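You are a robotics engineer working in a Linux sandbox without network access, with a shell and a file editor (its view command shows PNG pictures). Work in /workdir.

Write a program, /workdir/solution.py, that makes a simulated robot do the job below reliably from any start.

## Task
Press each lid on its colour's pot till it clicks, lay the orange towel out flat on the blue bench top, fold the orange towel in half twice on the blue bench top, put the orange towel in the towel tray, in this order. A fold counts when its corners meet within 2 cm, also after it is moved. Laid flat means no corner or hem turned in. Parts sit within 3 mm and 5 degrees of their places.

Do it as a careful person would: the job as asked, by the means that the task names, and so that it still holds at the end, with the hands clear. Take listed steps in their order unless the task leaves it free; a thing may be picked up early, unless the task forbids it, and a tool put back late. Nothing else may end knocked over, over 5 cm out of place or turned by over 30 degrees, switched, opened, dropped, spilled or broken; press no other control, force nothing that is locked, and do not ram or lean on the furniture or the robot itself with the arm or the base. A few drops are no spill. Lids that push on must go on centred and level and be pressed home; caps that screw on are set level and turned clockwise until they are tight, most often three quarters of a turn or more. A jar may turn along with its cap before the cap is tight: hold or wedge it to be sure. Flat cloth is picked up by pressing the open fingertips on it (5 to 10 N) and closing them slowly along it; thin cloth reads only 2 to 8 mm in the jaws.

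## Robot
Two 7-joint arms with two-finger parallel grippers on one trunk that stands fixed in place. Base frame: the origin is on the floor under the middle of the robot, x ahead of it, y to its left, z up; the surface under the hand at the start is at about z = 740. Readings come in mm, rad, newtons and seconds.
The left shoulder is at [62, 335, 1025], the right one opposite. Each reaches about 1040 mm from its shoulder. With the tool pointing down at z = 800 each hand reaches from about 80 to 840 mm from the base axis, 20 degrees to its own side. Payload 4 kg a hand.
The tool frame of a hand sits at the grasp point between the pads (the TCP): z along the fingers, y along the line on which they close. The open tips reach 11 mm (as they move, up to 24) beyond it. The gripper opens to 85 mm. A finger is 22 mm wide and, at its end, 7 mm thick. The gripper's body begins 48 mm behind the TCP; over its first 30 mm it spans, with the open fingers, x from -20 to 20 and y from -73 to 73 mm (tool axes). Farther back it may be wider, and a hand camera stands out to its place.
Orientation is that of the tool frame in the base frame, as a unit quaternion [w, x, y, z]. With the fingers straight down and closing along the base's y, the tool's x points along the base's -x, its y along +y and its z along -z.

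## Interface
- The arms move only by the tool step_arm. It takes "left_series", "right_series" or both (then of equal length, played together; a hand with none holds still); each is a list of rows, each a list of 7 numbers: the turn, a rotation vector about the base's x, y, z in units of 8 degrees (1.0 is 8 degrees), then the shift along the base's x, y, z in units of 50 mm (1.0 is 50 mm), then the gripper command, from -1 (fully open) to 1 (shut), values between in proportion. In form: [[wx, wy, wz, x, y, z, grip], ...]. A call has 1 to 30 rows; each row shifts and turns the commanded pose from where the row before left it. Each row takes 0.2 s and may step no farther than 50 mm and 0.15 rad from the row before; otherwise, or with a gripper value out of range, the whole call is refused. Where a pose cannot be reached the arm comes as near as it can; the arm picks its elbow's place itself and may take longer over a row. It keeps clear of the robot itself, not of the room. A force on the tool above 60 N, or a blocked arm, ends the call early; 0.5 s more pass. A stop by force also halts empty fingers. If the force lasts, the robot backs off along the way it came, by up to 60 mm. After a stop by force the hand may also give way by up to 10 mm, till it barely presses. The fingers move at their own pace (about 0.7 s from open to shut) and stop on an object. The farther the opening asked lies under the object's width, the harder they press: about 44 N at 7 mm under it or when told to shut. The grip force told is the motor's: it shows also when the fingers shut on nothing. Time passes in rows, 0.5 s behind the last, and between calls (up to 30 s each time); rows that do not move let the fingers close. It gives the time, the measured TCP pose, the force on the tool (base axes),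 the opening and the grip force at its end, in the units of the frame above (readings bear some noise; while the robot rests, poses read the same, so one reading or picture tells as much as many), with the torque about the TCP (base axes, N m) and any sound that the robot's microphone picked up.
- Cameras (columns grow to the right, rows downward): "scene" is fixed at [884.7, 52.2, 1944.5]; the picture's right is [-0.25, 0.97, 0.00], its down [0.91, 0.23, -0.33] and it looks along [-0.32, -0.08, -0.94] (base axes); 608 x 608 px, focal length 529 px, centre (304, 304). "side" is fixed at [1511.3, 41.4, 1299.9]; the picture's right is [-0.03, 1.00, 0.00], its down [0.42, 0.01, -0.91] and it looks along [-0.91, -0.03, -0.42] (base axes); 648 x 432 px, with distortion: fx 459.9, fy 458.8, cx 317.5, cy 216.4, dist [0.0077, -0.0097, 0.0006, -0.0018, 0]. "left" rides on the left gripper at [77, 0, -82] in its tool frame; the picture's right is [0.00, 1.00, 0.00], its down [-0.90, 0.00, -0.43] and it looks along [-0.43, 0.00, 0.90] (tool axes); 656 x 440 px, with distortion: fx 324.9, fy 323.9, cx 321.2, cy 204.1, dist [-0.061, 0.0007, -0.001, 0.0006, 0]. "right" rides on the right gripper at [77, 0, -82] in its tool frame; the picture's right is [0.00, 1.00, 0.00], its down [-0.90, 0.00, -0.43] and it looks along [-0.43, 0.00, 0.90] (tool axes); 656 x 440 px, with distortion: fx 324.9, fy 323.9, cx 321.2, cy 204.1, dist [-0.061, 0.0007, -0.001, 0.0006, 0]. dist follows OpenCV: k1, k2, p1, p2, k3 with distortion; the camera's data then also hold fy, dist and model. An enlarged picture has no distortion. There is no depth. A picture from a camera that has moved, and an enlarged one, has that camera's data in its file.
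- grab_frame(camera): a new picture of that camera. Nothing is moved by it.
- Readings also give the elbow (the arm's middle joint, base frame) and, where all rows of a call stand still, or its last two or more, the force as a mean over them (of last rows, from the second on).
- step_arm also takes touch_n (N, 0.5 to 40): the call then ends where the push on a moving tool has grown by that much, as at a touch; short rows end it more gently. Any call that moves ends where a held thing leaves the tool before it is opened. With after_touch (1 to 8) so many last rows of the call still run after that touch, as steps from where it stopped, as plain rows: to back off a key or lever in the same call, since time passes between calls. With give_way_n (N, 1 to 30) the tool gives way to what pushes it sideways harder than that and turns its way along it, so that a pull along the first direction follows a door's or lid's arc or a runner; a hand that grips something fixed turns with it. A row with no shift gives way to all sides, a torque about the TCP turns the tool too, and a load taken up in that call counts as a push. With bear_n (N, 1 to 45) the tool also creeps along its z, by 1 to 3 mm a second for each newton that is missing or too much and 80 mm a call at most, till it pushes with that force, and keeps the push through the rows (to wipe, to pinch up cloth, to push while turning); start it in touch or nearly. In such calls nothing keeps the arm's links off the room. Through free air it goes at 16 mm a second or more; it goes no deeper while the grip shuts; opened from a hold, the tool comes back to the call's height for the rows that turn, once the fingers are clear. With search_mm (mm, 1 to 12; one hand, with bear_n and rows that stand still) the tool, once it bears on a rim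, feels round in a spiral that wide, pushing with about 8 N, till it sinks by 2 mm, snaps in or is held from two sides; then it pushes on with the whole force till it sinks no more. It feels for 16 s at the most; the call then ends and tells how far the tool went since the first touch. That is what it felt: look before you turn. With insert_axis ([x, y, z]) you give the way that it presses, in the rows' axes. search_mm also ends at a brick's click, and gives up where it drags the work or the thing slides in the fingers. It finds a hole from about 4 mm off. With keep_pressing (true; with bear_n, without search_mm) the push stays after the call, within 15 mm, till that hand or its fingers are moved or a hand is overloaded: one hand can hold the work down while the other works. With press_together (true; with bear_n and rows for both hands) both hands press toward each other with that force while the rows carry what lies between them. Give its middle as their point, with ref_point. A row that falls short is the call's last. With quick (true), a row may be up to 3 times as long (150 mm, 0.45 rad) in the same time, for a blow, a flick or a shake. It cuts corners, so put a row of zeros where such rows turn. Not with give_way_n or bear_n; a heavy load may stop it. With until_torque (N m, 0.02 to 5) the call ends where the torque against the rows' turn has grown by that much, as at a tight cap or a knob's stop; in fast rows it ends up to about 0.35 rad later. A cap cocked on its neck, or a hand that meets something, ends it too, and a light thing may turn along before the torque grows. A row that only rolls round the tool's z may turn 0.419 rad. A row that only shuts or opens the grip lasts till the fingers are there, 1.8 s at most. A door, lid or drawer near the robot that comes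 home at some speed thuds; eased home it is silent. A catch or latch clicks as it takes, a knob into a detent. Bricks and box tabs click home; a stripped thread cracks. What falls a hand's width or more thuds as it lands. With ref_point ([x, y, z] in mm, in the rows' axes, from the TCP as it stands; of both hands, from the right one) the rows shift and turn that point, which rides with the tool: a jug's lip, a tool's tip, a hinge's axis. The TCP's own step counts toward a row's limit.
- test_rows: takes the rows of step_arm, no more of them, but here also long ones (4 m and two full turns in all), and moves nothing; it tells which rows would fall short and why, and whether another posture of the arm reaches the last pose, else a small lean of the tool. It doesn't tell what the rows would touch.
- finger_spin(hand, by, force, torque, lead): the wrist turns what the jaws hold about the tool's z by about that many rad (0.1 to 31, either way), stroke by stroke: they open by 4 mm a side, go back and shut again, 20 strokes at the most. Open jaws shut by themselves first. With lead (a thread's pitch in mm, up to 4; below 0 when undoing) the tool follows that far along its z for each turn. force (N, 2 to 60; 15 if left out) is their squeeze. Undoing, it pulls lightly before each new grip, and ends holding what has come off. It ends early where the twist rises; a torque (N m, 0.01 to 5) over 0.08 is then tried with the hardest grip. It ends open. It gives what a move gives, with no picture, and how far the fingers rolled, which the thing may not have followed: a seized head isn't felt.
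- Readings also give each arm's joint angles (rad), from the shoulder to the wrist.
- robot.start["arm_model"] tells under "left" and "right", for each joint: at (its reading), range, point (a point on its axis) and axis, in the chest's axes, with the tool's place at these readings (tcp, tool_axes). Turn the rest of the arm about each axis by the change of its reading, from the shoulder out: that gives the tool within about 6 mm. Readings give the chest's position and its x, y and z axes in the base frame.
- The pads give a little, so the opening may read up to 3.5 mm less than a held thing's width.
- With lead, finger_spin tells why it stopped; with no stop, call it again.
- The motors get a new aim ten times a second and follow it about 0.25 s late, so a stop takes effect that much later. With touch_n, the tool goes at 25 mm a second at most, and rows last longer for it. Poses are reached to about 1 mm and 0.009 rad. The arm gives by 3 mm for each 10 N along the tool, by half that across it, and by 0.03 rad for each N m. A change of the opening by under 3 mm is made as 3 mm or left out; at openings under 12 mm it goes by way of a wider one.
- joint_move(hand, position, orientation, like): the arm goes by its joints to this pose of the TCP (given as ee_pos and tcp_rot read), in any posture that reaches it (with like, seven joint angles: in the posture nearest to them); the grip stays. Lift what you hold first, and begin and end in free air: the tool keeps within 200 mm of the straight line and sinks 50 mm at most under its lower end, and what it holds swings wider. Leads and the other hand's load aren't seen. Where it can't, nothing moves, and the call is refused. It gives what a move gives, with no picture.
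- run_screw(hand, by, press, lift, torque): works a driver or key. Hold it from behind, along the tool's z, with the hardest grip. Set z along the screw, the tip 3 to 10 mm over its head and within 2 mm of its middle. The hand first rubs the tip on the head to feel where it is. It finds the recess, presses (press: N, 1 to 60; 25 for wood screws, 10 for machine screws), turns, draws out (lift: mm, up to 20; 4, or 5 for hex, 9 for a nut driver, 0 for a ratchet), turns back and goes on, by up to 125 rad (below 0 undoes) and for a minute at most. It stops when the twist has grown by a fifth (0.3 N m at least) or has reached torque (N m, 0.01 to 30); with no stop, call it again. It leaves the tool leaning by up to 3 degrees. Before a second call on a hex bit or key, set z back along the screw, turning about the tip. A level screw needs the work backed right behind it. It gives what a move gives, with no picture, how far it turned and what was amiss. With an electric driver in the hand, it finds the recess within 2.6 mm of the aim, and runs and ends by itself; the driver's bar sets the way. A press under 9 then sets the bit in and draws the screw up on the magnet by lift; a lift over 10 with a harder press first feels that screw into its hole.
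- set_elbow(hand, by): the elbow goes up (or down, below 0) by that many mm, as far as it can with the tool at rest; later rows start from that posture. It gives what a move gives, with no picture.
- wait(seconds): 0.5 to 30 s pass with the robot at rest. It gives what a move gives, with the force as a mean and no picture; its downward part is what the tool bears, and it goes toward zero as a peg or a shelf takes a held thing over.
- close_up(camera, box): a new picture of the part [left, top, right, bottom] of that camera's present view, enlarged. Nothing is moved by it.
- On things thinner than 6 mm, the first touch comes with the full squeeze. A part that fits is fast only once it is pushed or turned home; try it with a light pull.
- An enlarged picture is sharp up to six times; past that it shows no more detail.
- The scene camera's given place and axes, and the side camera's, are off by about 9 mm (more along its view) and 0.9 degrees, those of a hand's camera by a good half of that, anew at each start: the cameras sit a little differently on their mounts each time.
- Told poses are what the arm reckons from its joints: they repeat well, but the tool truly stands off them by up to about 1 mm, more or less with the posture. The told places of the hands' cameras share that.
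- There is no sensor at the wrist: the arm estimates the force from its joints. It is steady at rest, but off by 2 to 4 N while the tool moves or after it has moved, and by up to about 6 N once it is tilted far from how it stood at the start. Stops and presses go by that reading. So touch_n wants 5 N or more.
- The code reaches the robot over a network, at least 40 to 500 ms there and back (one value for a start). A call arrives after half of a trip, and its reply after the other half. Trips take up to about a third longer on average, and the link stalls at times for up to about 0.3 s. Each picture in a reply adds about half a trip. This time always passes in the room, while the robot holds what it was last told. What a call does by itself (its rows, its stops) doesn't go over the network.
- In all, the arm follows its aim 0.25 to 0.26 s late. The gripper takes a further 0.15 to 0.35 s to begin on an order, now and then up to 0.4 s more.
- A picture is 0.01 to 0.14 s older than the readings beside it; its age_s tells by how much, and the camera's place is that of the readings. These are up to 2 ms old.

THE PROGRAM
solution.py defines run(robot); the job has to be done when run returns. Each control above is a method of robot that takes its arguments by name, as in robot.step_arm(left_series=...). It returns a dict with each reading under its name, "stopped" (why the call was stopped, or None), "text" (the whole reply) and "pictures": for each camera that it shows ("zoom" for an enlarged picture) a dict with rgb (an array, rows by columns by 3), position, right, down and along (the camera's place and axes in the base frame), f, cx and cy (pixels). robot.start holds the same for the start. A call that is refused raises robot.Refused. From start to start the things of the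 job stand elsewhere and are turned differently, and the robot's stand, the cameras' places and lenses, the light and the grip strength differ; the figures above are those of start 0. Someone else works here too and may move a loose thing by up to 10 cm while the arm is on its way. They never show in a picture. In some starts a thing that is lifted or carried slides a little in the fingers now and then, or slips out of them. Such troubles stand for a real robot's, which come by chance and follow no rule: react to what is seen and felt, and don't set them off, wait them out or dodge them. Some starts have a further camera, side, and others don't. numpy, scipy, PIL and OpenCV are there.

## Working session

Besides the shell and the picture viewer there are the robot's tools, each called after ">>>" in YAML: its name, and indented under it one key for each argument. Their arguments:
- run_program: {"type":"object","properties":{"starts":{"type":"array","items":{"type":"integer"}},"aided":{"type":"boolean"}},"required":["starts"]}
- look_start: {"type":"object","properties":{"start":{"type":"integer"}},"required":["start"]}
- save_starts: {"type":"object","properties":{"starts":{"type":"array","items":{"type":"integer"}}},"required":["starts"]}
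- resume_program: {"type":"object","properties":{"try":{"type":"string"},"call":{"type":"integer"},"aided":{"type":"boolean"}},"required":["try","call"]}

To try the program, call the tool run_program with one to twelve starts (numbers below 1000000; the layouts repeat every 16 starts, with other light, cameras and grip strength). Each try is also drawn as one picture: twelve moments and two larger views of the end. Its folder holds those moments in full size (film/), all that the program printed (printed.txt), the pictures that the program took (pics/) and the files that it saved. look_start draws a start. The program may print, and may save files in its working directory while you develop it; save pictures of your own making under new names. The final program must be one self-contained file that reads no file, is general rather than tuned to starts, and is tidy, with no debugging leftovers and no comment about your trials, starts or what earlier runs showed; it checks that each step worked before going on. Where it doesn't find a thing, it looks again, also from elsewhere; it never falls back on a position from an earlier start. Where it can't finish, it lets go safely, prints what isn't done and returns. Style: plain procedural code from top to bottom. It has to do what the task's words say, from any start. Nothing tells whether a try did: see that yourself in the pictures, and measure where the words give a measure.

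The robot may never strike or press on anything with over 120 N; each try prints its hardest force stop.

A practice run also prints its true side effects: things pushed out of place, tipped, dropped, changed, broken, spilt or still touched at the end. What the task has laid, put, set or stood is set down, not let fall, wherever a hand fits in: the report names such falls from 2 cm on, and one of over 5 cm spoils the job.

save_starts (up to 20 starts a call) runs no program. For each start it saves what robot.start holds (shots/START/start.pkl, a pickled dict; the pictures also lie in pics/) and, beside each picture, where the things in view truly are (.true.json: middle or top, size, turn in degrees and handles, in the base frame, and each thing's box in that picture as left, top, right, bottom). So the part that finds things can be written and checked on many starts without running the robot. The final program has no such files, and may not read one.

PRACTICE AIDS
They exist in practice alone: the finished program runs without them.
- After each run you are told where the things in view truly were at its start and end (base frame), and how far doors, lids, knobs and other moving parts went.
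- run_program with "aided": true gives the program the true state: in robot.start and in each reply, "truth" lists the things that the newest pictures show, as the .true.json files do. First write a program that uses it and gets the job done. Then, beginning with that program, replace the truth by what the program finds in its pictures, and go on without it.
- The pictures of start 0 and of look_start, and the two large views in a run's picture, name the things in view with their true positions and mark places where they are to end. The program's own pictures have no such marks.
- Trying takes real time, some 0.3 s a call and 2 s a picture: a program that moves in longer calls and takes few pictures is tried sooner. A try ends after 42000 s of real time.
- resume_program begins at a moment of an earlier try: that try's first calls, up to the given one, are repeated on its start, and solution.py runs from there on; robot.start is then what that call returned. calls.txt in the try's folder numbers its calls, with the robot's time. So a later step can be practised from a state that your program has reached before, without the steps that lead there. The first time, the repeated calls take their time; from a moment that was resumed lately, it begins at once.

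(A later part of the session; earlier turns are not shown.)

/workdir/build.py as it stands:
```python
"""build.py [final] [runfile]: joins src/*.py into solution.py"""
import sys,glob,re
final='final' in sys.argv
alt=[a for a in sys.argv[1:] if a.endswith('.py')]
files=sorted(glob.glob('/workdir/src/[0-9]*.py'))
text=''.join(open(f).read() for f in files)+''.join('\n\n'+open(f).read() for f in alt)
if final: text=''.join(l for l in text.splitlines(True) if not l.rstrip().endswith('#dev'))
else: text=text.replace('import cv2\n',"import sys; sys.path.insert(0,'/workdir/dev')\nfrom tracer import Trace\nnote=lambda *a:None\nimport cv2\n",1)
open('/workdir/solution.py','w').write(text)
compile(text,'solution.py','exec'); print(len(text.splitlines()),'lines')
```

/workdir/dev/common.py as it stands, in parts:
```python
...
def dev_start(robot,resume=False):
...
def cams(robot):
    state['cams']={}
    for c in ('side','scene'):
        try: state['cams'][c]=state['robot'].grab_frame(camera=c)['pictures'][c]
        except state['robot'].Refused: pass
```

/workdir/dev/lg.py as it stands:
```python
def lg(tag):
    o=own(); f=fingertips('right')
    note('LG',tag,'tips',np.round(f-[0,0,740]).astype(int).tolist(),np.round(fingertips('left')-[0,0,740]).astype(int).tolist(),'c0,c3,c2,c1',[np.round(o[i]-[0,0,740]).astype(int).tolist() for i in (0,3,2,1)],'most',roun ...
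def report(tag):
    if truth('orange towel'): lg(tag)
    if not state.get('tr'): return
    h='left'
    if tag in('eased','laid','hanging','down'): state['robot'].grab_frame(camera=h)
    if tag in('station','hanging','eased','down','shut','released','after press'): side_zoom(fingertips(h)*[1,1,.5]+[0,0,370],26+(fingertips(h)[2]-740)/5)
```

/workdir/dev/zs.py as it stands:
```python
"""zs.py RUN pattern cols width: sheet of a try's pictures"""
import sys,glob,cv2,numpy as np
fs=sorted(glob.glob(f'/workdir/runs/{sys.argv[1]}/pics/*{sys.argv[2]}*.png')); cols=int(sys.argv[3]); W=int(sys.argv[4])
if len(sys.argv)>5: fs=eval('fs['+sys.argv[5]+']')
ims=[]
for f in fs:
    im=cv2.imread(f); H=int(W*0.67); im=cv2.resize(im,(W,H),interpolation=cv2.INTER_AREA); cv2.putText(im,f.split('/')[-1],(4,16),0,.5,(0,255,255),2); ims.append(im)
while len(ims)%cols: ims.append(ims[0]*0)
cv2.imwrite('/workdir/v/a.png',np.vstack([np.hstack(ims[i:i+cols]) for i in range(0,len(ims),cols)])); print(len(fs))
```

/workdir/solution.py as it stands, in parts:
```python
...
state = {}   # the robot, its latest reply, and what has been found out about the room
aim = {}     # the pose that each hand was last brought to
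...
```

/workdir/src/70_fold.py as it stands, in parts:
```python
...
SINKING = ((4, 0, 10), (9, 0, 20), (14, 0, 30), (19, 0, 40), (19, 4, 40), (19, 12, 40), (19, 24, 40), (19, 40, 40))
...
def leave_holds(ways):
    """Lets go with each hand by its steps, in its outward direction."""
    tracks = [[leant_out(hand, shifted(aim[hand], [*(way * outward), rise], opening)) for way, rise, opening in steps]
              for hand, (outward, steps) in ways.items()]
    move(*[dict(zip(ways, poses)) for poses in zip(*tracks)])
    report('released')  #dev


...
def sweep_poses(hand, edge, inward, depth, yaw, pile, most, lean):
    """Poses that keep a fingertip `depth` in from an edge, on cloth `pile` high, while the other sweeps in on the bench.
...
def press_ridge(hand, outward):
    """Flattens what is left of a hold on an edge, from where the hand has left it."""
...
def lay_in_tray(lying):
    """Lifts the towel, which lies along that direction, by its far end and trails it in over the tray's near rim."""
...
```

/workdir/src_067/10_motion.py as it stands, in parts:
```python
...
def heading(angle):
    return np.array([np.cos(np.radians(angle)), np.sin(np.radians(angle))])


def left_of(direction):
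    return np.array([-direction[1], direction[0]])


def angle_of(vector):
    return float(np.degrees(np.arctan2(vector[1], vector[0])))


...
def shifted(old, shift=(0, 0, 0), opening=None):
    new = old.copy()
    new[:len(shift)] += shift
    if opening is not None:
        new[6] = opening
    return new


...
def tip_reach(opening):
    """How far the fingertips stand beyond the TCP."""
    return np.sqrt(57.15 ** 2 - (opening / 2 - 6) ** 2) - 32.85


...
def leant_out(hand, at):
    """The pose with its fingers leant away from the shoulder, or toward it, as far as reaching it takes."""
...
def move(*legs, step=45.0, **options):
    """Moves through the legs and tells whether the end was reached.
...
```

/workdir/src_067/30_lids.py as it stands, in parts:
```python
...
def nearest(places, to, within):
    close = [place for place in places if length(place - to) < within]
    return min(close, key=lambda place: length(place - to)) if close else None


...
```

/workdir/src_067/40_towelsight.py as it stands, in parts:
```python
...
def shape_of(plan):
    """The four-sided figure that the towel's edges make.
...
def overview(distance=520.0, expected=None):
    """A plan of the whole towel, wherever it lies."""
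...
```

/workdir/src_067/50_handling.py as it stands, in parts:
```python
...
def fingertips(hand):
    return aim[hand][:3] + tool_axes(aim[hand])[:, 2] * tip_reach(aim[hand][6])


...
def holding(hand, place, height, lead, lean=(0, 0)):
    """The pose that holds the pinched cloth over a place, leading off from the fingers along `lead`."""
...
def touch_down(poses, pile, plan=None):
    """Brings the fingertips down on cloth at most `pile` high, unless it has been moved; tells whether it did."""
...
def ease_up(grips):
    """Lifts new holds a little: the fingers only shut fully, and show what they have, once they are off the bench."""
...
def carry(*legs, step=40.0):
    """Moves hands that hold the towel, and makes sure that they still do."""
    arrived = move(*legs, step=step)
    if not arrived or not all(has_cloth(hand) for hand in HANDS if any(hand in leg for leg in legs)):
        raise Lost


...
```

```bash
cd /workdir && cat > dev/exp32.py <<'EOF'
def lz(half=62):
    h='left'; t=fingertips(h)+[0,0,6]
    p=state['robot'].start['pictures'] if 0 else None
    c=(321,204+324*np.tan(np.arctan2(77,82+tip_reach(aim[h][6])-6)-np.radians(25.5)))
    state['robot'].close_up(camera=h,box=[int(c[0]-half*1.5),int(c[1]-half+18),int(c[0]+half*1.5),int(c[1]+half+18)])
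def run(robot):
    dev_start(robot,True); state['near']=321.; state['middle']=-86.5; cams(robot); state['tr']=0
    plan=overview(400,np.array([461.,-61])); shape=shape_of(plan); along=shape['along']; across=left_of(along)
    loose=nearest(shape['corners'],shape['centre']+100*along-70*across,200)
    edge=loose+22*across
    track=sweep_poses('left',edge,-along,31,angle_of(along)+90,4,6,np.zeros(2))
    touch_down({'left':track[0]},12); lg('down'); lz()
    dz=aim['left'][2]-track[0][2]
    for part in (track[1:4],track[4:5],track[5:6],track[6:7],track[7:]):
        move({'rows':1},*[{'left':shifted(p,[0,0,dz])} for p in part],bear_n=8); lg('closing'); lz()
    ease_up({'left':(edge,None,-along)}); lg('eased'); lz()
    start=fingertips('left')[:2]
    move({'left':holding('left',start-8*along,45,-along)},step=12); lg('up'); lz()
    state['tr']=1
    lay_in_tray(along); shape_of(overview(400,state['tray'][0]))
EOF
python3 build.py dev/common.py dev/lg.py dev/exp32.py
```

```text
1709 lines
```

>>> resume_program:
  try: "072_start105"
  call: 282
  aided: true

```text
start 105: the program ran to its end; ended at 535 s after 48 calls; force stops 0; side effects: none; picture: runs/073_start105/film.png
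truly, at the start (base frame, mm): red pot lid middle [569.0, -550.0, 746.0], turned 15.0 degrees; yellow pot lid middle [754.0, -382.0, 746.0], turned 174.0 degrees; green pot lid middle [707.0, -514.0, 746.0], turned -136.0 degrees; purple pot lid middle [472.0, -515.0, 746.0], turned 153.0 degrees; orange towel middle [623.0, -16.0, 758.0], its own corners [[634.0, -37.0, 741.0], [691.0, -107.0, 758.0], [699.0, -28.0, 741.0], [551.0, 97.0, 741.0]], 29% lying open; blue bench top top [680.0, -100.0, 740.0], turned -90.0 degrees; tray top [592.0, 329.0, 744.0], turned -95.0 degrees
truly, at the end (base frame, mm): red pot lid middle [406.0, -400.0, 783.0], turned 26.0 degrees; yellow pot lid middle [482.0, -400.0, 783.0], turned 169.0 degrees; green pot lid middle [558.0, -400.0, 783.0], turned -128.0 degrees; purple pot lid middle [634.0, -400.0, 783.0], turned 171.0 degrees; orange towel middle [592.0, 360.0, 750.0], its own corners [[506.0, 279.0, 747.0], [510.0, 266.0, 745.0], [489.0, 280.0, 745.0], [507.0, 280.0, 750.0]], 26% lying open; blue bench top top [680.0, -100.0, 740.0], turned -90.0 degrees; tray top [592.0, 329.0, 744.0], turned -95.0 degrees; towel tray middle [592.0, 329.0, 757.0], turned -95.0 degrees
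```

```bash
cd /workdir; grep "## " runs/073_start105/trace.txt | cut -c1-260; ls runs/073_start105/pics; python3 dev/zs.py 073_start105 zoom 4 480
```

```text
## LG overview tips [392, -554, 248] [462, 13, 284] c0,c3,c2,c1 [[382, -146, 4], [379, -145, 5], [372, -145, 1], [381, -153, 1]] most 12 top 22.0 [(85.3, 0.0), (85.3, 0.1)] leans [ 0. -0.] [ -0. -23.]
## shape [461. -60.] 12 [206.2 143. ] [14.8  3.7] [0.6 1.5 7.  0.6] 1.5
## LG down tips [392, -554, 248] [559, -89, 2] c0,c3,c2,c1 [[382, -146, 4], [379, -146, 5], [372, -145, 1], [381, -153, 1]] most 12 top 22.0 [(47.5, 0.9), (85.3, 0.2)] leans [ 0. -0.] [-4. -1.]
## LG closing tips [392, -554, 248] [551, -91, 2] c0,c3,c2,c1 [[385, -147, 4], [381, -147, 5], [374, -146, 1], [383, -154, 1]] most 12 top 31.0 [(29.2, 1.2), (85.3, 0.0)] leans [ 0. -0.] [-6. -1.]
## LG closing tips [392, -554, 248] [548, -92, 3] c0,c3,c2,c1 [[384, -147, 4], [381, -146, 5], [374, -146, 1], [383, -154, 1]] most 12 top 36.0 [(23.0, 1.1), (85.3, 0.1)] leans [ 0. -0.] [-5. -1.]
## LG closing tips [392, -554, 248] [544, -92, 3] c0,c3,c2,c1 [[384, -147, 4], [381, -146, 5], [374, -146, 1], [383, -154, 1]] most 12 top 43.0 [(15.8, 3.5), (85.3, 0.0)] leans [ 0. -0.] [-6. -1.]
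## LG closing tips [392, -554, 248] [543, -91, 3] c0,c3,c2,c1 [[385, -147, 4], [381, -147, 5], [374, -146, 1], [383, -154, 1]] most 12 top 44.0 [(11.2, 6.3), (85.3, 0.0)] leans [ 0. -0.] [-6. -1.]
## LG closing tips [392, -554, 248] [537, -93, 3] c0,c3,c2,c1 [[379, -146, 4], [376, -145, 5], [369, -144, 1], [378, -152, 1]] most 12 top 43.0 [(7.6, 18.7), (85.3, 0.0)] leans [ 0. -0.] [-6. -1.]
## slack [('left', 6.5, 14.4)]
## pinched left [566. -87.] w 5.8 g 24.6 lean 6 twist 90
## LG eased tips [392, -554, 248] [532, -93, 11] c0,c3,c2,c1 [[377, -145, 4], [373, -144, 5], [366, -144, 1], [375, -152, 1]] most 12 top 48.0 [(5.8, 24.6), (85.3, 0.0)] leans [ 0. -0.] [-6. -1.]
## LG up tips [392, -554, 248] [524, -95, 45] c0,c3,c2,c1 [[378, -145, 4], [375, -144, 5], [367, -144, 1], [376, -152, 1]] most 12 top 82.0 [(5.8, 24.3), (85.3, 0.1)] leans [ 0. -0.] [-0. -0.]
## LG hanging tips [392, -554, 248] [416, -118, 250] c0,c3,c2,c1 [[415, -168, 87], [412, -167, 92], [447, -159, 67], [415, -176, 87]] most 44 top 286.0 [(5.8, 23.9), (85.3, 0.0)] leans [ 0. -0.] [-0. -0.]
## LG station tips [392, -554, 248] [389, 347, 198] c0,c3,c2,c1 [[383, 298, 36], [380, 300, 41], [406, 298, 16], [383, 290, 35]] most 36 top 234.0 [(5.8, 24.6), (85.3, 0.0)] leans [ 0. -0.] [ 0. -0.]
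## LG station tips [392, -554, 248] [463, 340, 190] c0,c3,c2,c1 [[432, 296, 28], [430, 298, 31], [431, 296, 9], [434, 284, 29]] most 24 top 226.0 [(5.8, 23.9), (85.3, 0.1)] leans [ 0. -0.] [ 0. -0.]
## LG station tips [392, -554, 248] [533, 334, 150] c0,c3,c2,c1 [[427, 295, 24], [425, 298, 28], [423, 295, 8], [430, 283, 27]] most 24 top 186.0 [(5.8, 23.8), (85.3, 0.1)] leans [ 0. -0.] [0. 0.]
## LG station tips [392, -554, 248] [602, 329, 85] c0,c3,c2,c1 [[469, 289, 8], [470, 291, 11], [454, 289, 5], [472, 276, 6]] most 22 top 120.0 [(5.8, 24.2), (85.3, 0.1)] leans [ 0. -0.] [ 0. -0.]
## LG station tips [392, -554, 248] [663, 322, 13] c0,c3,c2,c1 [[498, 282, 8], [499, 284, 11], [483, 282, 5], [502, 269, 5]] most 23 top 50.0 [(5.8, 23.8), (85.3, 0.1)] leans [ 0. -0.] [-0. -0.]
## LG laid tips [392, -554, 248] [663, 322, 13] c0,c3,c2,c1 [[498, 282, 8], [499, 284, 11], [483, 282, 5], [502, 269, 5]] most 23 top 50.0 [(5.8, 23.8), (85.3, 0.1)] leans [ 0. -0.] [-0. -0.]
## LG released tips [392, -554, 248] [682, 321, 56] c0,c3,c2,c1 [[506, 279, 7], [507, 280, 10], [489, 280, 5], [510, 266, 5]] most 25 top 38.0 [(39.6, 0.1), (85.3, 0.0)] leans [ 0. -0.] [-0.  0.]
## LG before press tips [392, -554, 248] [682, 321, 56] c0,c3,c2,c1 [[506, 279, 7], [507, 280, 10], [489, 280, 5], [510, 266, 5]] most 25 top 38.0 [(39.6, 0.1), (85.3, 0.0)] leans [ 0. -0.] [-0.  0.]
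## LG pressed tips [392, -554, 248] [696, 320, 10] c0,c3,c2,c1 [[506, 279, 7], [507, 280, 10], [489, 280, 5], [510, 266, 5]] most 25 top 35.0 [(39.6, 0.1), (85.3, 0.2)] leans [ 0. -0.] [-0.  0.]
## LG after press tips [392, -554, 248] [695, 319, 56] c0,c3,c2,c1 [[506, 279, 7], [507, 280, 10], [489, 280, 5], [510, 266, 5]] most 25 top 36.0 [(39.6, 0.1), (85.3, 0.1)] leans [ 0. -0.] [-0.  0.]
## LG overview tips [392, -554, 248] [592, 404, 284] c0,c3,c2,c1 [[506, 279, 7], [507, 280, 10], [489, 280, 5], [510, 266, 5]] most 25 top 36.0 [(85.3, 0.1), (85.3, 0.0)] leans [ 0. -0.] [ -0. -23.]
## shape [589. 358.] 10 [216.6 147.4] [ 2.6 17.7] [ 7.9  1.7 18.8  0.7] 1.6
325_left.json
325_left.png
326_side.json
326_side.png
327_scene.json
327_scene.png
330_left.json
330_left.png
334_zoom.json
334_zoom.png
336_zoom.json
336_zoom.png
338_zoom.json
338_zoom.png
340_zoom.json
340_zoom.png
342_zoom.json
342_zoom.png
344_zoom.json
344_zoom.png
347_zoom.json
347_zoom.png
349_zoom.json
349_zoom.png
353_left.json
353_left.png
354_zoom.json
354_zoom.png
357_zoom.json
357_zoom.png
359_zoom.json
359_zoom.png
361_zoom.json
361_zoom.png
363_zoom.json
363_zoom.png
365_zoom.json
365_zoom.png
366_left.json
366_left.png
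368_zoom.json
368_zoom.png
371_zoom.json
371_zoom.png
374_left.json
374_left.png
16
```

View /workdir/v/a.png

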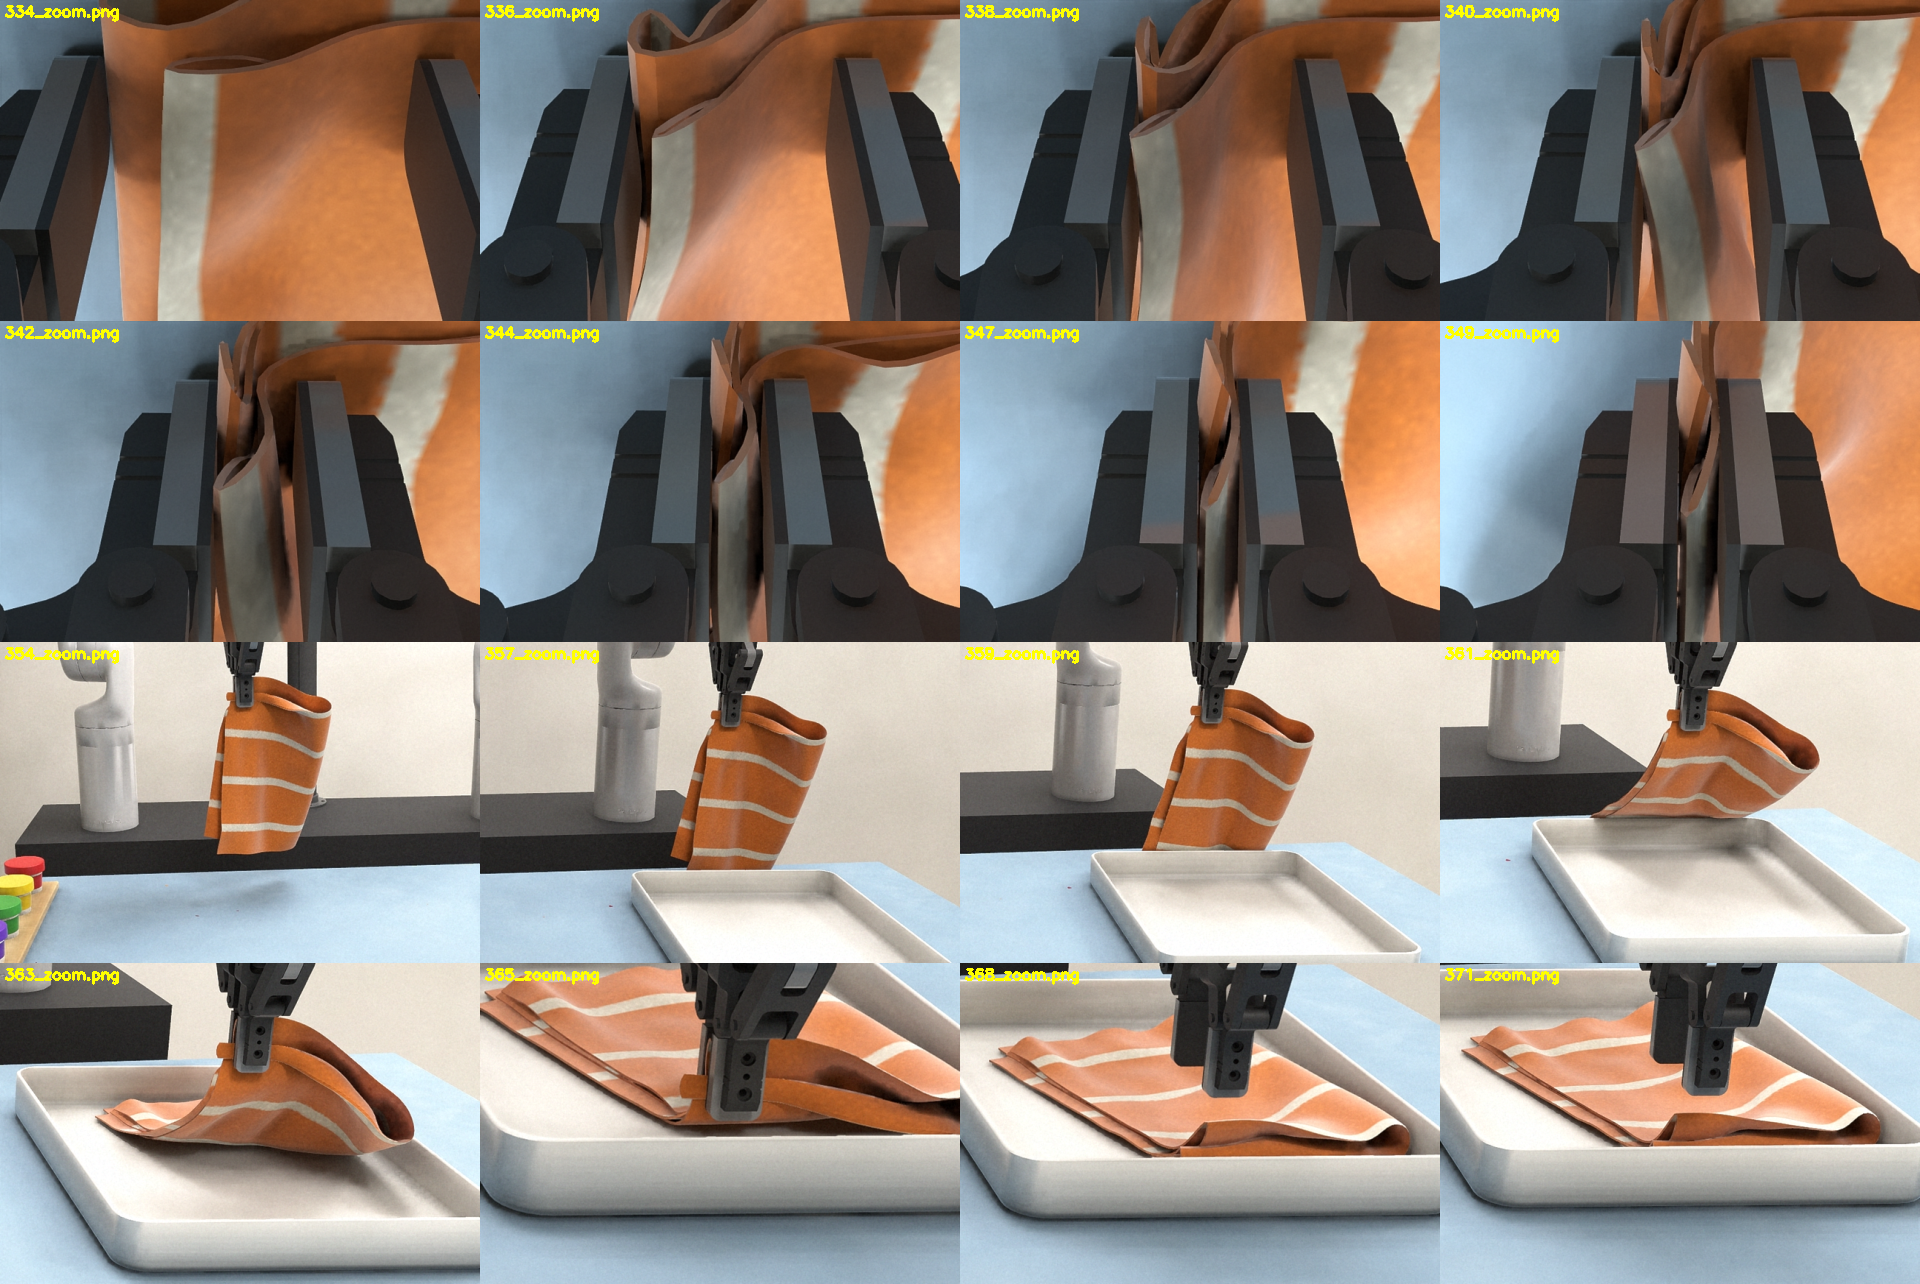

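```bash
cd /workdir && python3 - <<'EOF'
import cv2,numpy as np
r='runs/073_start105/pics/'
ims=[cv2.imread(r+f) for f in ('336_zoom.png','338_zoom.png','342_zoom.png','349_zoom.png')]
print(ims[0].shape)
H,W=ims[0].shape[:2]
out=[cv2.resize(i[0:int(H*.6),int(W*.2):int(W*.7)],(480,390),interpolation=cv2.INTER_CUBIC) for i in ims]
b=[cv2.resize(cv2.imread(r+f),(960,644)) for f in ('353_left.png','354_zoom.png')]
cv2.imwrite('v/a.png',np.vstack([np.hstack(out),np.hstack(b)]))
EOF
```

```text
(444, 656, 3)
```

View /workdir/v/a.png

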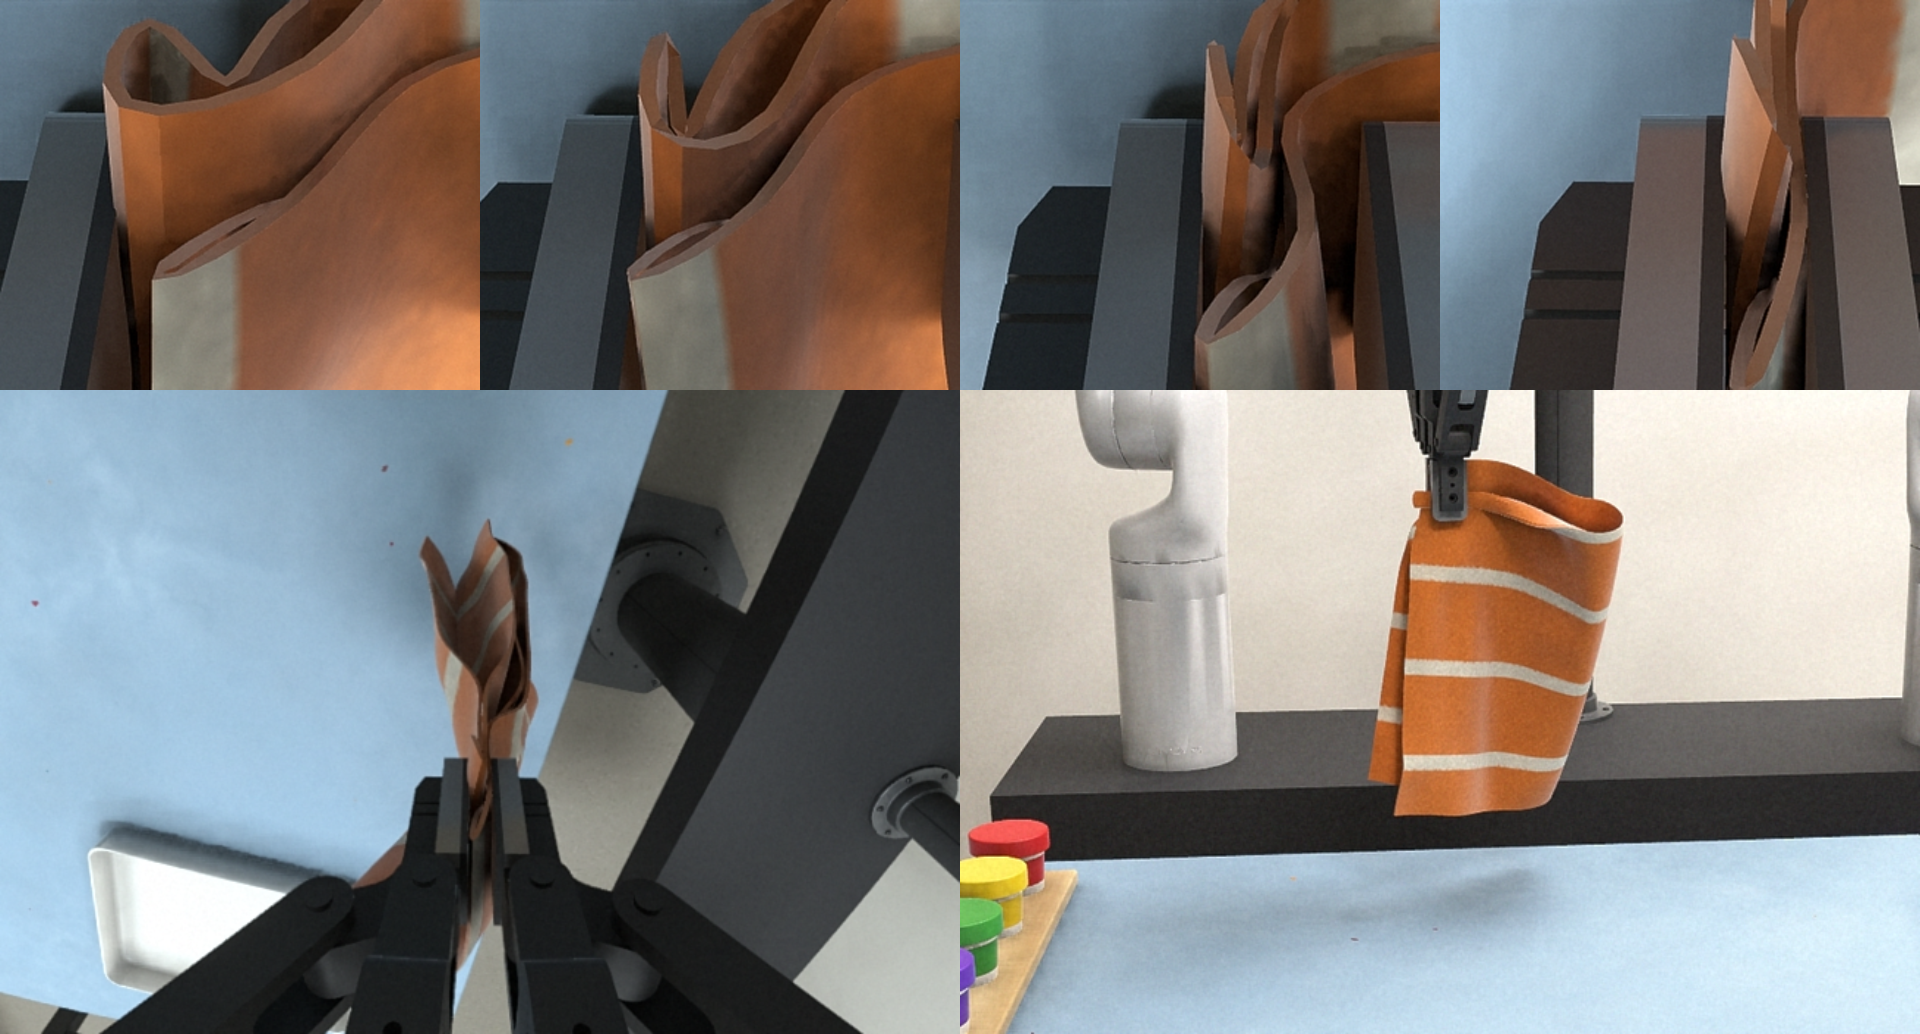

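```bash
cd /workdir && cat > dev/exp33.py <<'EOF'
import os
def lz(half=75):
    h='left'
    c=(321,204+324*np.tan(np.arctan2(77,82+tip_reach(aim[h][6])-6)-np.radians(25.5)))
    state['robot'].close_up(camera=h,box=[int(c[0]-half*1.5),int(c[1]-half),int(c[0]+half*1.5),int(c[1]+half)])
def grip(edge,inward,depth,yaw,pile=4,most=6):
    track=sweep_poses('left',edge,inward,depth,yaw,pile,most,np.zeros(2))
    touch_down({'left':track[0]},20); lg('down'); lz()
    dz=aim['left'][2]-track[0][2]; n=len(track)
    for part in (track[1:n//2],track[n//2:n-2],track[n-2:]):
        move({'rows':2},*[{'left':shifted(p,[0,0,dz])} for p in part],bear_n=8); lg('closing'); lz()
    ease_up({'left':(edge,None,inward)}); lg('eased'); lz()
def lay(lying,end,way,hang):
    start=fingertips('left')[:2]
    carry({"left": leant_out("left", shifted(aim["left"], [0, 0, 20]))}, step=10)
    k=hang/180
    carry(*[{"left": holding("left", start - w*k * lying, h, -lying)} for w, h in ((35, 115*k), (85, 195*k), (110, hang+70))], step=24)
    report('hanging')
    carry({"left": holding("left", end - (hang+97) * way, hang+70, -way)}, step=30)
    for w,h in ((hang+97,hang+18),(hang+22,hang+10),(hang-48,hang-30),(62,85),(0,13)):
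        carry({"left": holding("left", end - w * way, h, -way)}, step=16); report('station')
    leave_holds({"left": (way, SINKING)}); press_ridge("left", way)
    shape_of(overview(400,state['tray'][0]))
def run(robot):
    n=int(os.path.basename(os.getcwd()).split('_')[0])
    dev_start(robot,True); state['near']=321.; state['middle']=-86.5; cams(robot); state['tr']=0
    plan=overview(400,np.array([461.,-61])); shape=shape_of(plan); along=shape['along']; across=left_of(along)
    D=nearest(shape['corners'],shape['centre']+100*along+70*across,200)
    centre,ta,_=state['tray']; state['tr']=1
    if n==74:
        grip(D-26*across,-along,31,angle_of(along)+270)
        lay(along,centre+72*ta+47*left_of(ta),ta,180)
    else:
        d=heading(angle_of(along)+35)
        grip(D-5*d,-d,36,angle_of(d)+90)
        w=heading(angle_of(ta)+35)
        lay(d,centre+88*w,w,220)
EOF
python3 build.py dev/common.py dev/lg.py dev/exp33.py
```

```text
1726 lines
```

>>> resume_program:
  try: "072_start105"
  call: 282
  aided: true

```text
start 105: the program ran to its end; ended at 537 s after 40 calls; force stops 0; side effects: none; picture: runs/074_start105/film.png
truly, at the start (base frame, mm): red pot lid middle [569.0, -550.0, 746.0], turned 15.0 degrees; yellow pot lid middle [754.0, -382.0, 746.0], turned 174.0 degrees; green pot lid middle [707.0, -514.0, 746.0], turned -136.0 degrees; purple pot lid middle [472.0, -515.0, 746.0], turned 153.0 degrees; orange towel middle [623.0, -16.0, 758.0], its own corners [[634.0, -37.0, 741.0], [691.0, -107.0, 758.0], [699.0, -28.0, 741.0], [551.0, 97.0, 741.0]], 29% lying open; blue bench top top [680.0, -100.0, 740.0], turned -90.0 degrees; tray top [592.0, 329.0, 744.0], turned -95.0 degrees
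truly, at the end (base frame, mm): red pot lid middle [406.0, -400.0, 783.0], turned 26.0 degrees; yellow pot lid middle [482.0, -400.0, 783.0], turned 169.0 degrees; green pot lid middle [558.0, -400.0, 783.0], turned -128.0 degrees; purple pot lid middle [634.0, -400.0, 783.0], turned 171.0 degrees; orange towel middle [579.0, 355.0, 750.0], its own corners [[461.0, 318.0, 746.0], [461.0, 314.0, 745.0], [453.0, 334.0, 745.0], [461.0, 326.0, 751.0]], 26% lying open; blue bench top top [680.0, -100.0, 740.0], turned -90.0 degrees; tray top [592.0, 329.0, 744.0], turned -95.0 degrees; towel tray middle [592.0, 329.0, 757.0], turned -95.0 degrees
```

>>> resume_program:
  try: "072_start105"
  call: 282
  aided: true

```text
start 105: the program ran to its end; ended at 531 s after 40 calls; force stops 0; side effects: none; picture: runs/075_start105/film.png
truly, at the start (base frame, mm): red pot lid middle [569.0, -550.0, 746.0], turned 15.0 degrees; yellow pot lid middle [754.0, -382.0, 746.0], turned 174.0 degrees; green pot lid middle [707.0, -514.0, 746.0], turned -136.0 degrees; purple pot lid middle [472.0, -515.0, 746.0], turned 153.0 degrees; orange towel middle [623.0, -16.0, 758.0], its own corners [[634.0, -37.0, 741.0], [691.0, -107.0, 758.0], [699.0, -28.0, 741.0], [551.0, 97.0, 741.0]], 29% lying open; blue bench top top [680.0, -100.0, 740.0], turned -90.0 degrees; tray top [592.0, 329.0, 744.0], turned -95.0 degrees
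truly, at the end (base frame, mm): red pot lid middle [406.0, -400.0, 783.0], turned 26.0 degrees; yellow pot lid middle [482.0, -400.0, 783.0], turned 169.0 degrees; green pot lid middle [558.0, -400.0, 783.0], turned -128.0 degrees; purple pot lid middle [634.0, -400.0, 783.0], turned 171.0 degrees; orange towel middle [581.0, 326.0, 750.0], its own corners [[486.0, 246.0, 745.0], [461.0, 281.0, 749.0], [457.0, 290.0, 745.0], [490.0, 248.0, 748.0]], 28% lying open; blue bench top top [680.0, -100.0, 740.0], turned -90.0 degrees; tray top [592.0, 329.0, 744.0], turned -95.0 degrees; towel tray middle [592.0, 329.0, 757.0], turned -95.0 degrees
```

```bash
cd /workdir; for r in 074 075; do echo $r; grep "## " runs/${r}_start105/trace.txt | sed 's/tips \[[^]]*\]//' | cut -c1-200; tail -3 runs/${r}_start105/printed.txt; done; python3 dev/zs.py 074_start105 zoom 5 384; cp v/a.png v/b.png; python3 dev/zs.py 075_start105 zoom 5 384; python3 -c "
import cv2,numpy as np
cv2.imwrite('/workdir/v/a.png',np.vstack([cv2.imread('/workdir/v/b.png'),cv2.imread('/workdir/v/a.png')]))"
```

```text
074
## LG overview  [462, 13, 284] c0,c3,c2,c1 [[382, -146, 4], [379, -145, 5], [372, -145, 1], [381, -153, 1]] most 12 top 22.0 [(85.3, 0.1), (85.3, 0.0)] leans [ 0. -0.] [  0. -23.]
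## shape [461. -60.] 12 [206.1 143. ] [14.4  3.8] [0.5 1.4 7.  0.7] 1.5
## LG down  [551, 4, 2] c0,c3,c2,c1 [[382, -146, 4], [379, -145, 5], [372, -145, 1], [381, -153, 1]] most 12 top 20.0 [(47.2, 0.3), (85.3, 0.1)] leans [ 0. -0.] [-4. -1.]
## LG closing  [543, 3, 2] c0,c3,c2,c1 [[384, -143, 4], [380, -142, 5], [373, -142, 1], [382, -150, 1]] most 12 top 20.0 [(27.7, 1.6), (85.3, 0.0)] leans [ 0. -0.] [-6. -1.]
## LG closing  [531, 0, 2] c0,c3,c2,c1 [[382, -144, 4], [379, -143, 5], [372, -143, 1], [381, -151, 1]] most 12 top 31.0 [(13.0, 7.2), (85.3, 0.0)] leans [ 0. -0.] [-6. -1.]
## LG closing  [529, -1, 2] c0,c3,c2,c1 [[383, -144, 4], [379, -143, 5], [372, -143, 1], [381, -151, 1]] most 12 top 31.0 [(8.3, 31.5), (85.3, 0.2)] leans [ 0. -0.] [-6. -1.]
## pinched left [557.   6.] w 7.6 g 28.1 lean 6 twist -90
## LG eased  [527, 0, 12] c0,c3,c2,c1 [[382, -142, 4], [378, -140, 5], [372, -141, 1], [381, -149, 1]] most 12 top 38.0 [(7.6, 28.1), (85.3, 0.0)] leans [ 0. -0.] [-6. -1.]
## LG hanging  [419, -23, 250] c0,c3,c2,c1 [[403, -80, 45], [400, -79, 51], [413, -69, 35], [403, -87, 45]] most 23 top 274.0 [(7.2, 27.2), (85.3, 0.0)] leans [ 0. -0.] [-0.  0.]
## LG station  [392, 393, 198] c0,c3,c2,c1 [[375, 335, 1], [367, 340, 1], [381, 347, 1], [374, 332, 1]] most 17 top 223.0 [(7.2, 27.3), (85.3, 0.0)] leans [ 0. -0.] [0. 0.]
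## LG station  [466, 388, 189] c0,c3,c2,c1 [[400, 328, 1], [399, 334, 1], [406, 344, 1], [408, 326, 1]] most 18 top 214.0 [(7.2, 27.6), (85.3, 0.1)] leans [ 0. -0.] [ 0. -0.]
## LG station  [536, 381, 151] c0,c3,c2,c1 [[395, 327, 1], [392, 334, 1], [396, 343, 1], [399, 325, 1]] most 18 top 176.0 [(7.2, 27.4), (85.3, 0.1)] leans [ 0. -0.] [-0.  0.]
## LG station  [607, 375, 85] c0,c3,c2,c1 [[444, 318, 35], [442, 329, 38], [446, 334, 33], [444, 315, 29]] most 20 top 110.0 [(7.2, 27.0), (85.3, 0.0)] leans [ 0. -0.] [-0. -0.]
## LG station  [667, 369, 12] c0,c3,c2,c1 [[458, 318, 6], [457, 327, 11], [450, 335, 5], [458, 314, 5]] most 22 top 38.0 [(7.2, 27.9), (85.3, 0.1)] leans [ 0. -0.] [0. 0.]
## LG released  [686, 367, 55] c0,c3,c2,c1 [[461, 318, 6], [461, 326, 11], [453, 334, 5], [461, 314, 5]] most 22 top 28.0 [(40.0, 0.1), (85.3, 0.0)] leans [ 0. -0.] [0. 0.]
## LG before press  [686, 367, 55] c0,c3,c2,c1 [[461, 318, 6], [461, 326, 11], [453, 334, 5], [461, 314, 5]] most 22 top 28.0 [(40.0, 0.1), (85.3, 0.0)] leans [ 0. -0.] [0. 0.]
## LG pressed  [700, 367, 10] c0,c3,c2,c1 [[461, 318, 6], [461, 326, 11], [453, 334, 5], [461, 314, 5]] most 22 top 28.0 [(40.0, 0.0), (85.3, 0.0)] leans [ 0. -0.] [0. 0.]
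## LG after press  [700, 366, 54] c0,c3,c2,c1 [[461, 318, 6], [461, 326, 11], [453, 334, 5], [461, 314, 5]] most 22 top 28.0 [(40.0, 0.0), (85.3, 0.0)] leans [ 0. -0.] [0. 0.]
## LG overview  [592, 404, 285] c0,c3,c2,c1 [[461, 318, 6], [461, 326, 11], [453, 334, 5], [461, 314, 5]] most 22 top 28.0 [(85.3, 0.0), (85.3, 0.1)] leans [ 0. -0.] [  0. -23.]
## shape [579. 356.] -17 [215.4 146.1] [12.6  9.4] [ 4.1  3.9 14.8  4.7] 1.8
075
## LG overview  [462, 13, 285] c0,c3,c2,c1 [[382, -146, 4], [379, -145, 5], [372, -145, 1], [381, -153, 1]] most 12 top 22.0 [(85.3, 0.1), (85.3, 0.0)] leans [ 0. -0.] [  0. -23.]
## shape [461. -60.] 12 [206.2 143.1] [14.7  4.1] [0.6 1.4 7.2 0.6] 1.4
## LG down  [542, 20, 2] c0,c3,c2,c1 [[382, -146, 4], [379, -145, 5], [372, -145, 1], [381, -153, 1]] most 12 top 20.0 [(52.6, 0.3), (85.3, 0.1)] leans [ 0. -0.] [-3. -3.]
## LG closing  [536, 13, 2] c0,c3,c2,c1 [[385, -141, 4], [382, -140, 5], [375, -140, 1], [384, -148, 1]] most 12 top 26.0 [(25.2, 0.7), (85.3, 0.0)] leans [ 0. -0.] [-3. -4.]
## LG closing  [527, 5, 2] c0,c3,c2,c1 [[383, -143, 4], [379, -142, 5], [373, -142, 1], [382, -150, 1]] most 12 top 28.0 [(12.2, 2.9), (85.3, 0.0)] leans [ 0. -0.] [-4. -5.]
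## LG closing  [524, 2, 2] c0,c3,c2,c1 [[382, -146, 4], [378, -144, 5], [371, -144, 1], [380, -152, 1]] most 12 top 28.0 [(8.3, 20.5), (85.3, 0.2)] leans [ 0. -0.] [-4. -4.]
## pinched left [549.  28.] w 7.9 g 18.9 lean 6 twist 90
## LG eased  [522, 1, 11] c0,c3,c2,c1 [[381, -148, 4], [378, -147, 5], [371, -147, 1], [380, -155, 1]] most 12 top 38.0 [(7.9, 18.9), (85.3, 0.0)] leans [ 0. -0.] [-4. -4.]
## LG hanging  [431, -99, 290] c0,c3,c2,c1 [[439, -105, 69], [437, -111, 78], [425, -69, 63], [427, -76, 63]] most 46 top 316.0 [(7.6, 18.6), (85.3, 0.1)] leans [ 0. -0.] [ 0. -0.]
## LG station  [394, 214, 238] c0,c3,c2,c1 [[410, 208, 17], [406, 203, 26], [405, 251, 13], [403, 244, 12]] most 50 top 265.0 [(7.6, 18.1), (85.3, 0.0)] leans [ 0. -0.] [-0.  1.]
## LG station  [459, 252, 230] c0,c3,c2,c1 [[429, 226, 11], [429, 222, 18], [424, 275, 6], [421, 265, 7]] most 55 top 256.0 [(7.6, 18.6), (85.3, 0.1)] leans [ 0. -0.] [ 0. -0.]
## LG station  [519, 287, 190] c0,c3,c2,c1 [[417, 225, 8], [420, 221, 13], [410, 269, 1], [408, 260, 3]] most 50 top 216.0 [(7.6, 18.3), (85.3, 0.1)] leans [ 0. -0.] [ 0. -0.]
## LG station  [615, 342, 85] c0,c3,c2,c1 [[455, 228, 5], [458, 229, 7], [441, 275, 22], [441, 266, 24]] most 52 top 112.0 [(7.6, 18.0), (85.3, 0.0)] leans [ 0. -0.] [-0. -0.]
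## LG station  [667, 372, 14] c0,c3,c2,c1 [[484, 245, 5], [488, 247, 8], [455, 289, 5], [459, 280, 9]] most 53 top 40.0 [(8.3, 21.2), (85.3, 0.1)] leans [ 0. -0.] [ 0. -0.]
## LG released  [683, 382, 54] c0,c3,c2,c1 [[486, 246, 5], [490, 248, 8], [457, 290, 5], [461, 281, 9]] most 53 top 31.0 [(40.0, 0.0), (85.3, 0.1)] leans [ 0. -0.] [-0.  0.]
## LG before press  [683, 382, 54] c0,c3,c2,c1 [[486, 246, 5], [490, 248, 8], [457, 290, 5], [461, 281, 9]] most 53 top 31.0 [(40.0, 0.0), (85.3, 0.1)] leans [ 0. -0.] [-0.  0.]
## LG pressed  [696, 390, 11] c0,c3,c2,c1 [[486, 247, 5], [490, 248, 8], [457, 290, 5], [461, 281, 10]] most 53 top 28.0 [(40.0, 0.1), (85.3, 0.1)] leans [ 0. -0.] [-0.  0.]
## LG after press  [696, 389, 55] c0,c3,c2,c1 [[486, 246, 5], [490, 248, 8], [457, 290, 5], [461, 281, 9]] most 53 top 28.0 [(40.0, 0.0), (85.3, 0.1)] leans [ 0. -0.] [-0.  0.]
## LG overview  [592, 403, 283] c0,c3,c2,c1 [[486, 246, 5], [490, 248, 8], [457, 290, 5], [461, 281, 9]] most 53 top 28.0 [(85.0, 0.0), (85.3, 0.0)] leans [ 0. -0.] [  0. -23.]
## shape [580. 322.] -2 [223.5 152. ] [ 6.5 18.5] [10.3  5.7 25.2  5.4] 6.2
13
13
```

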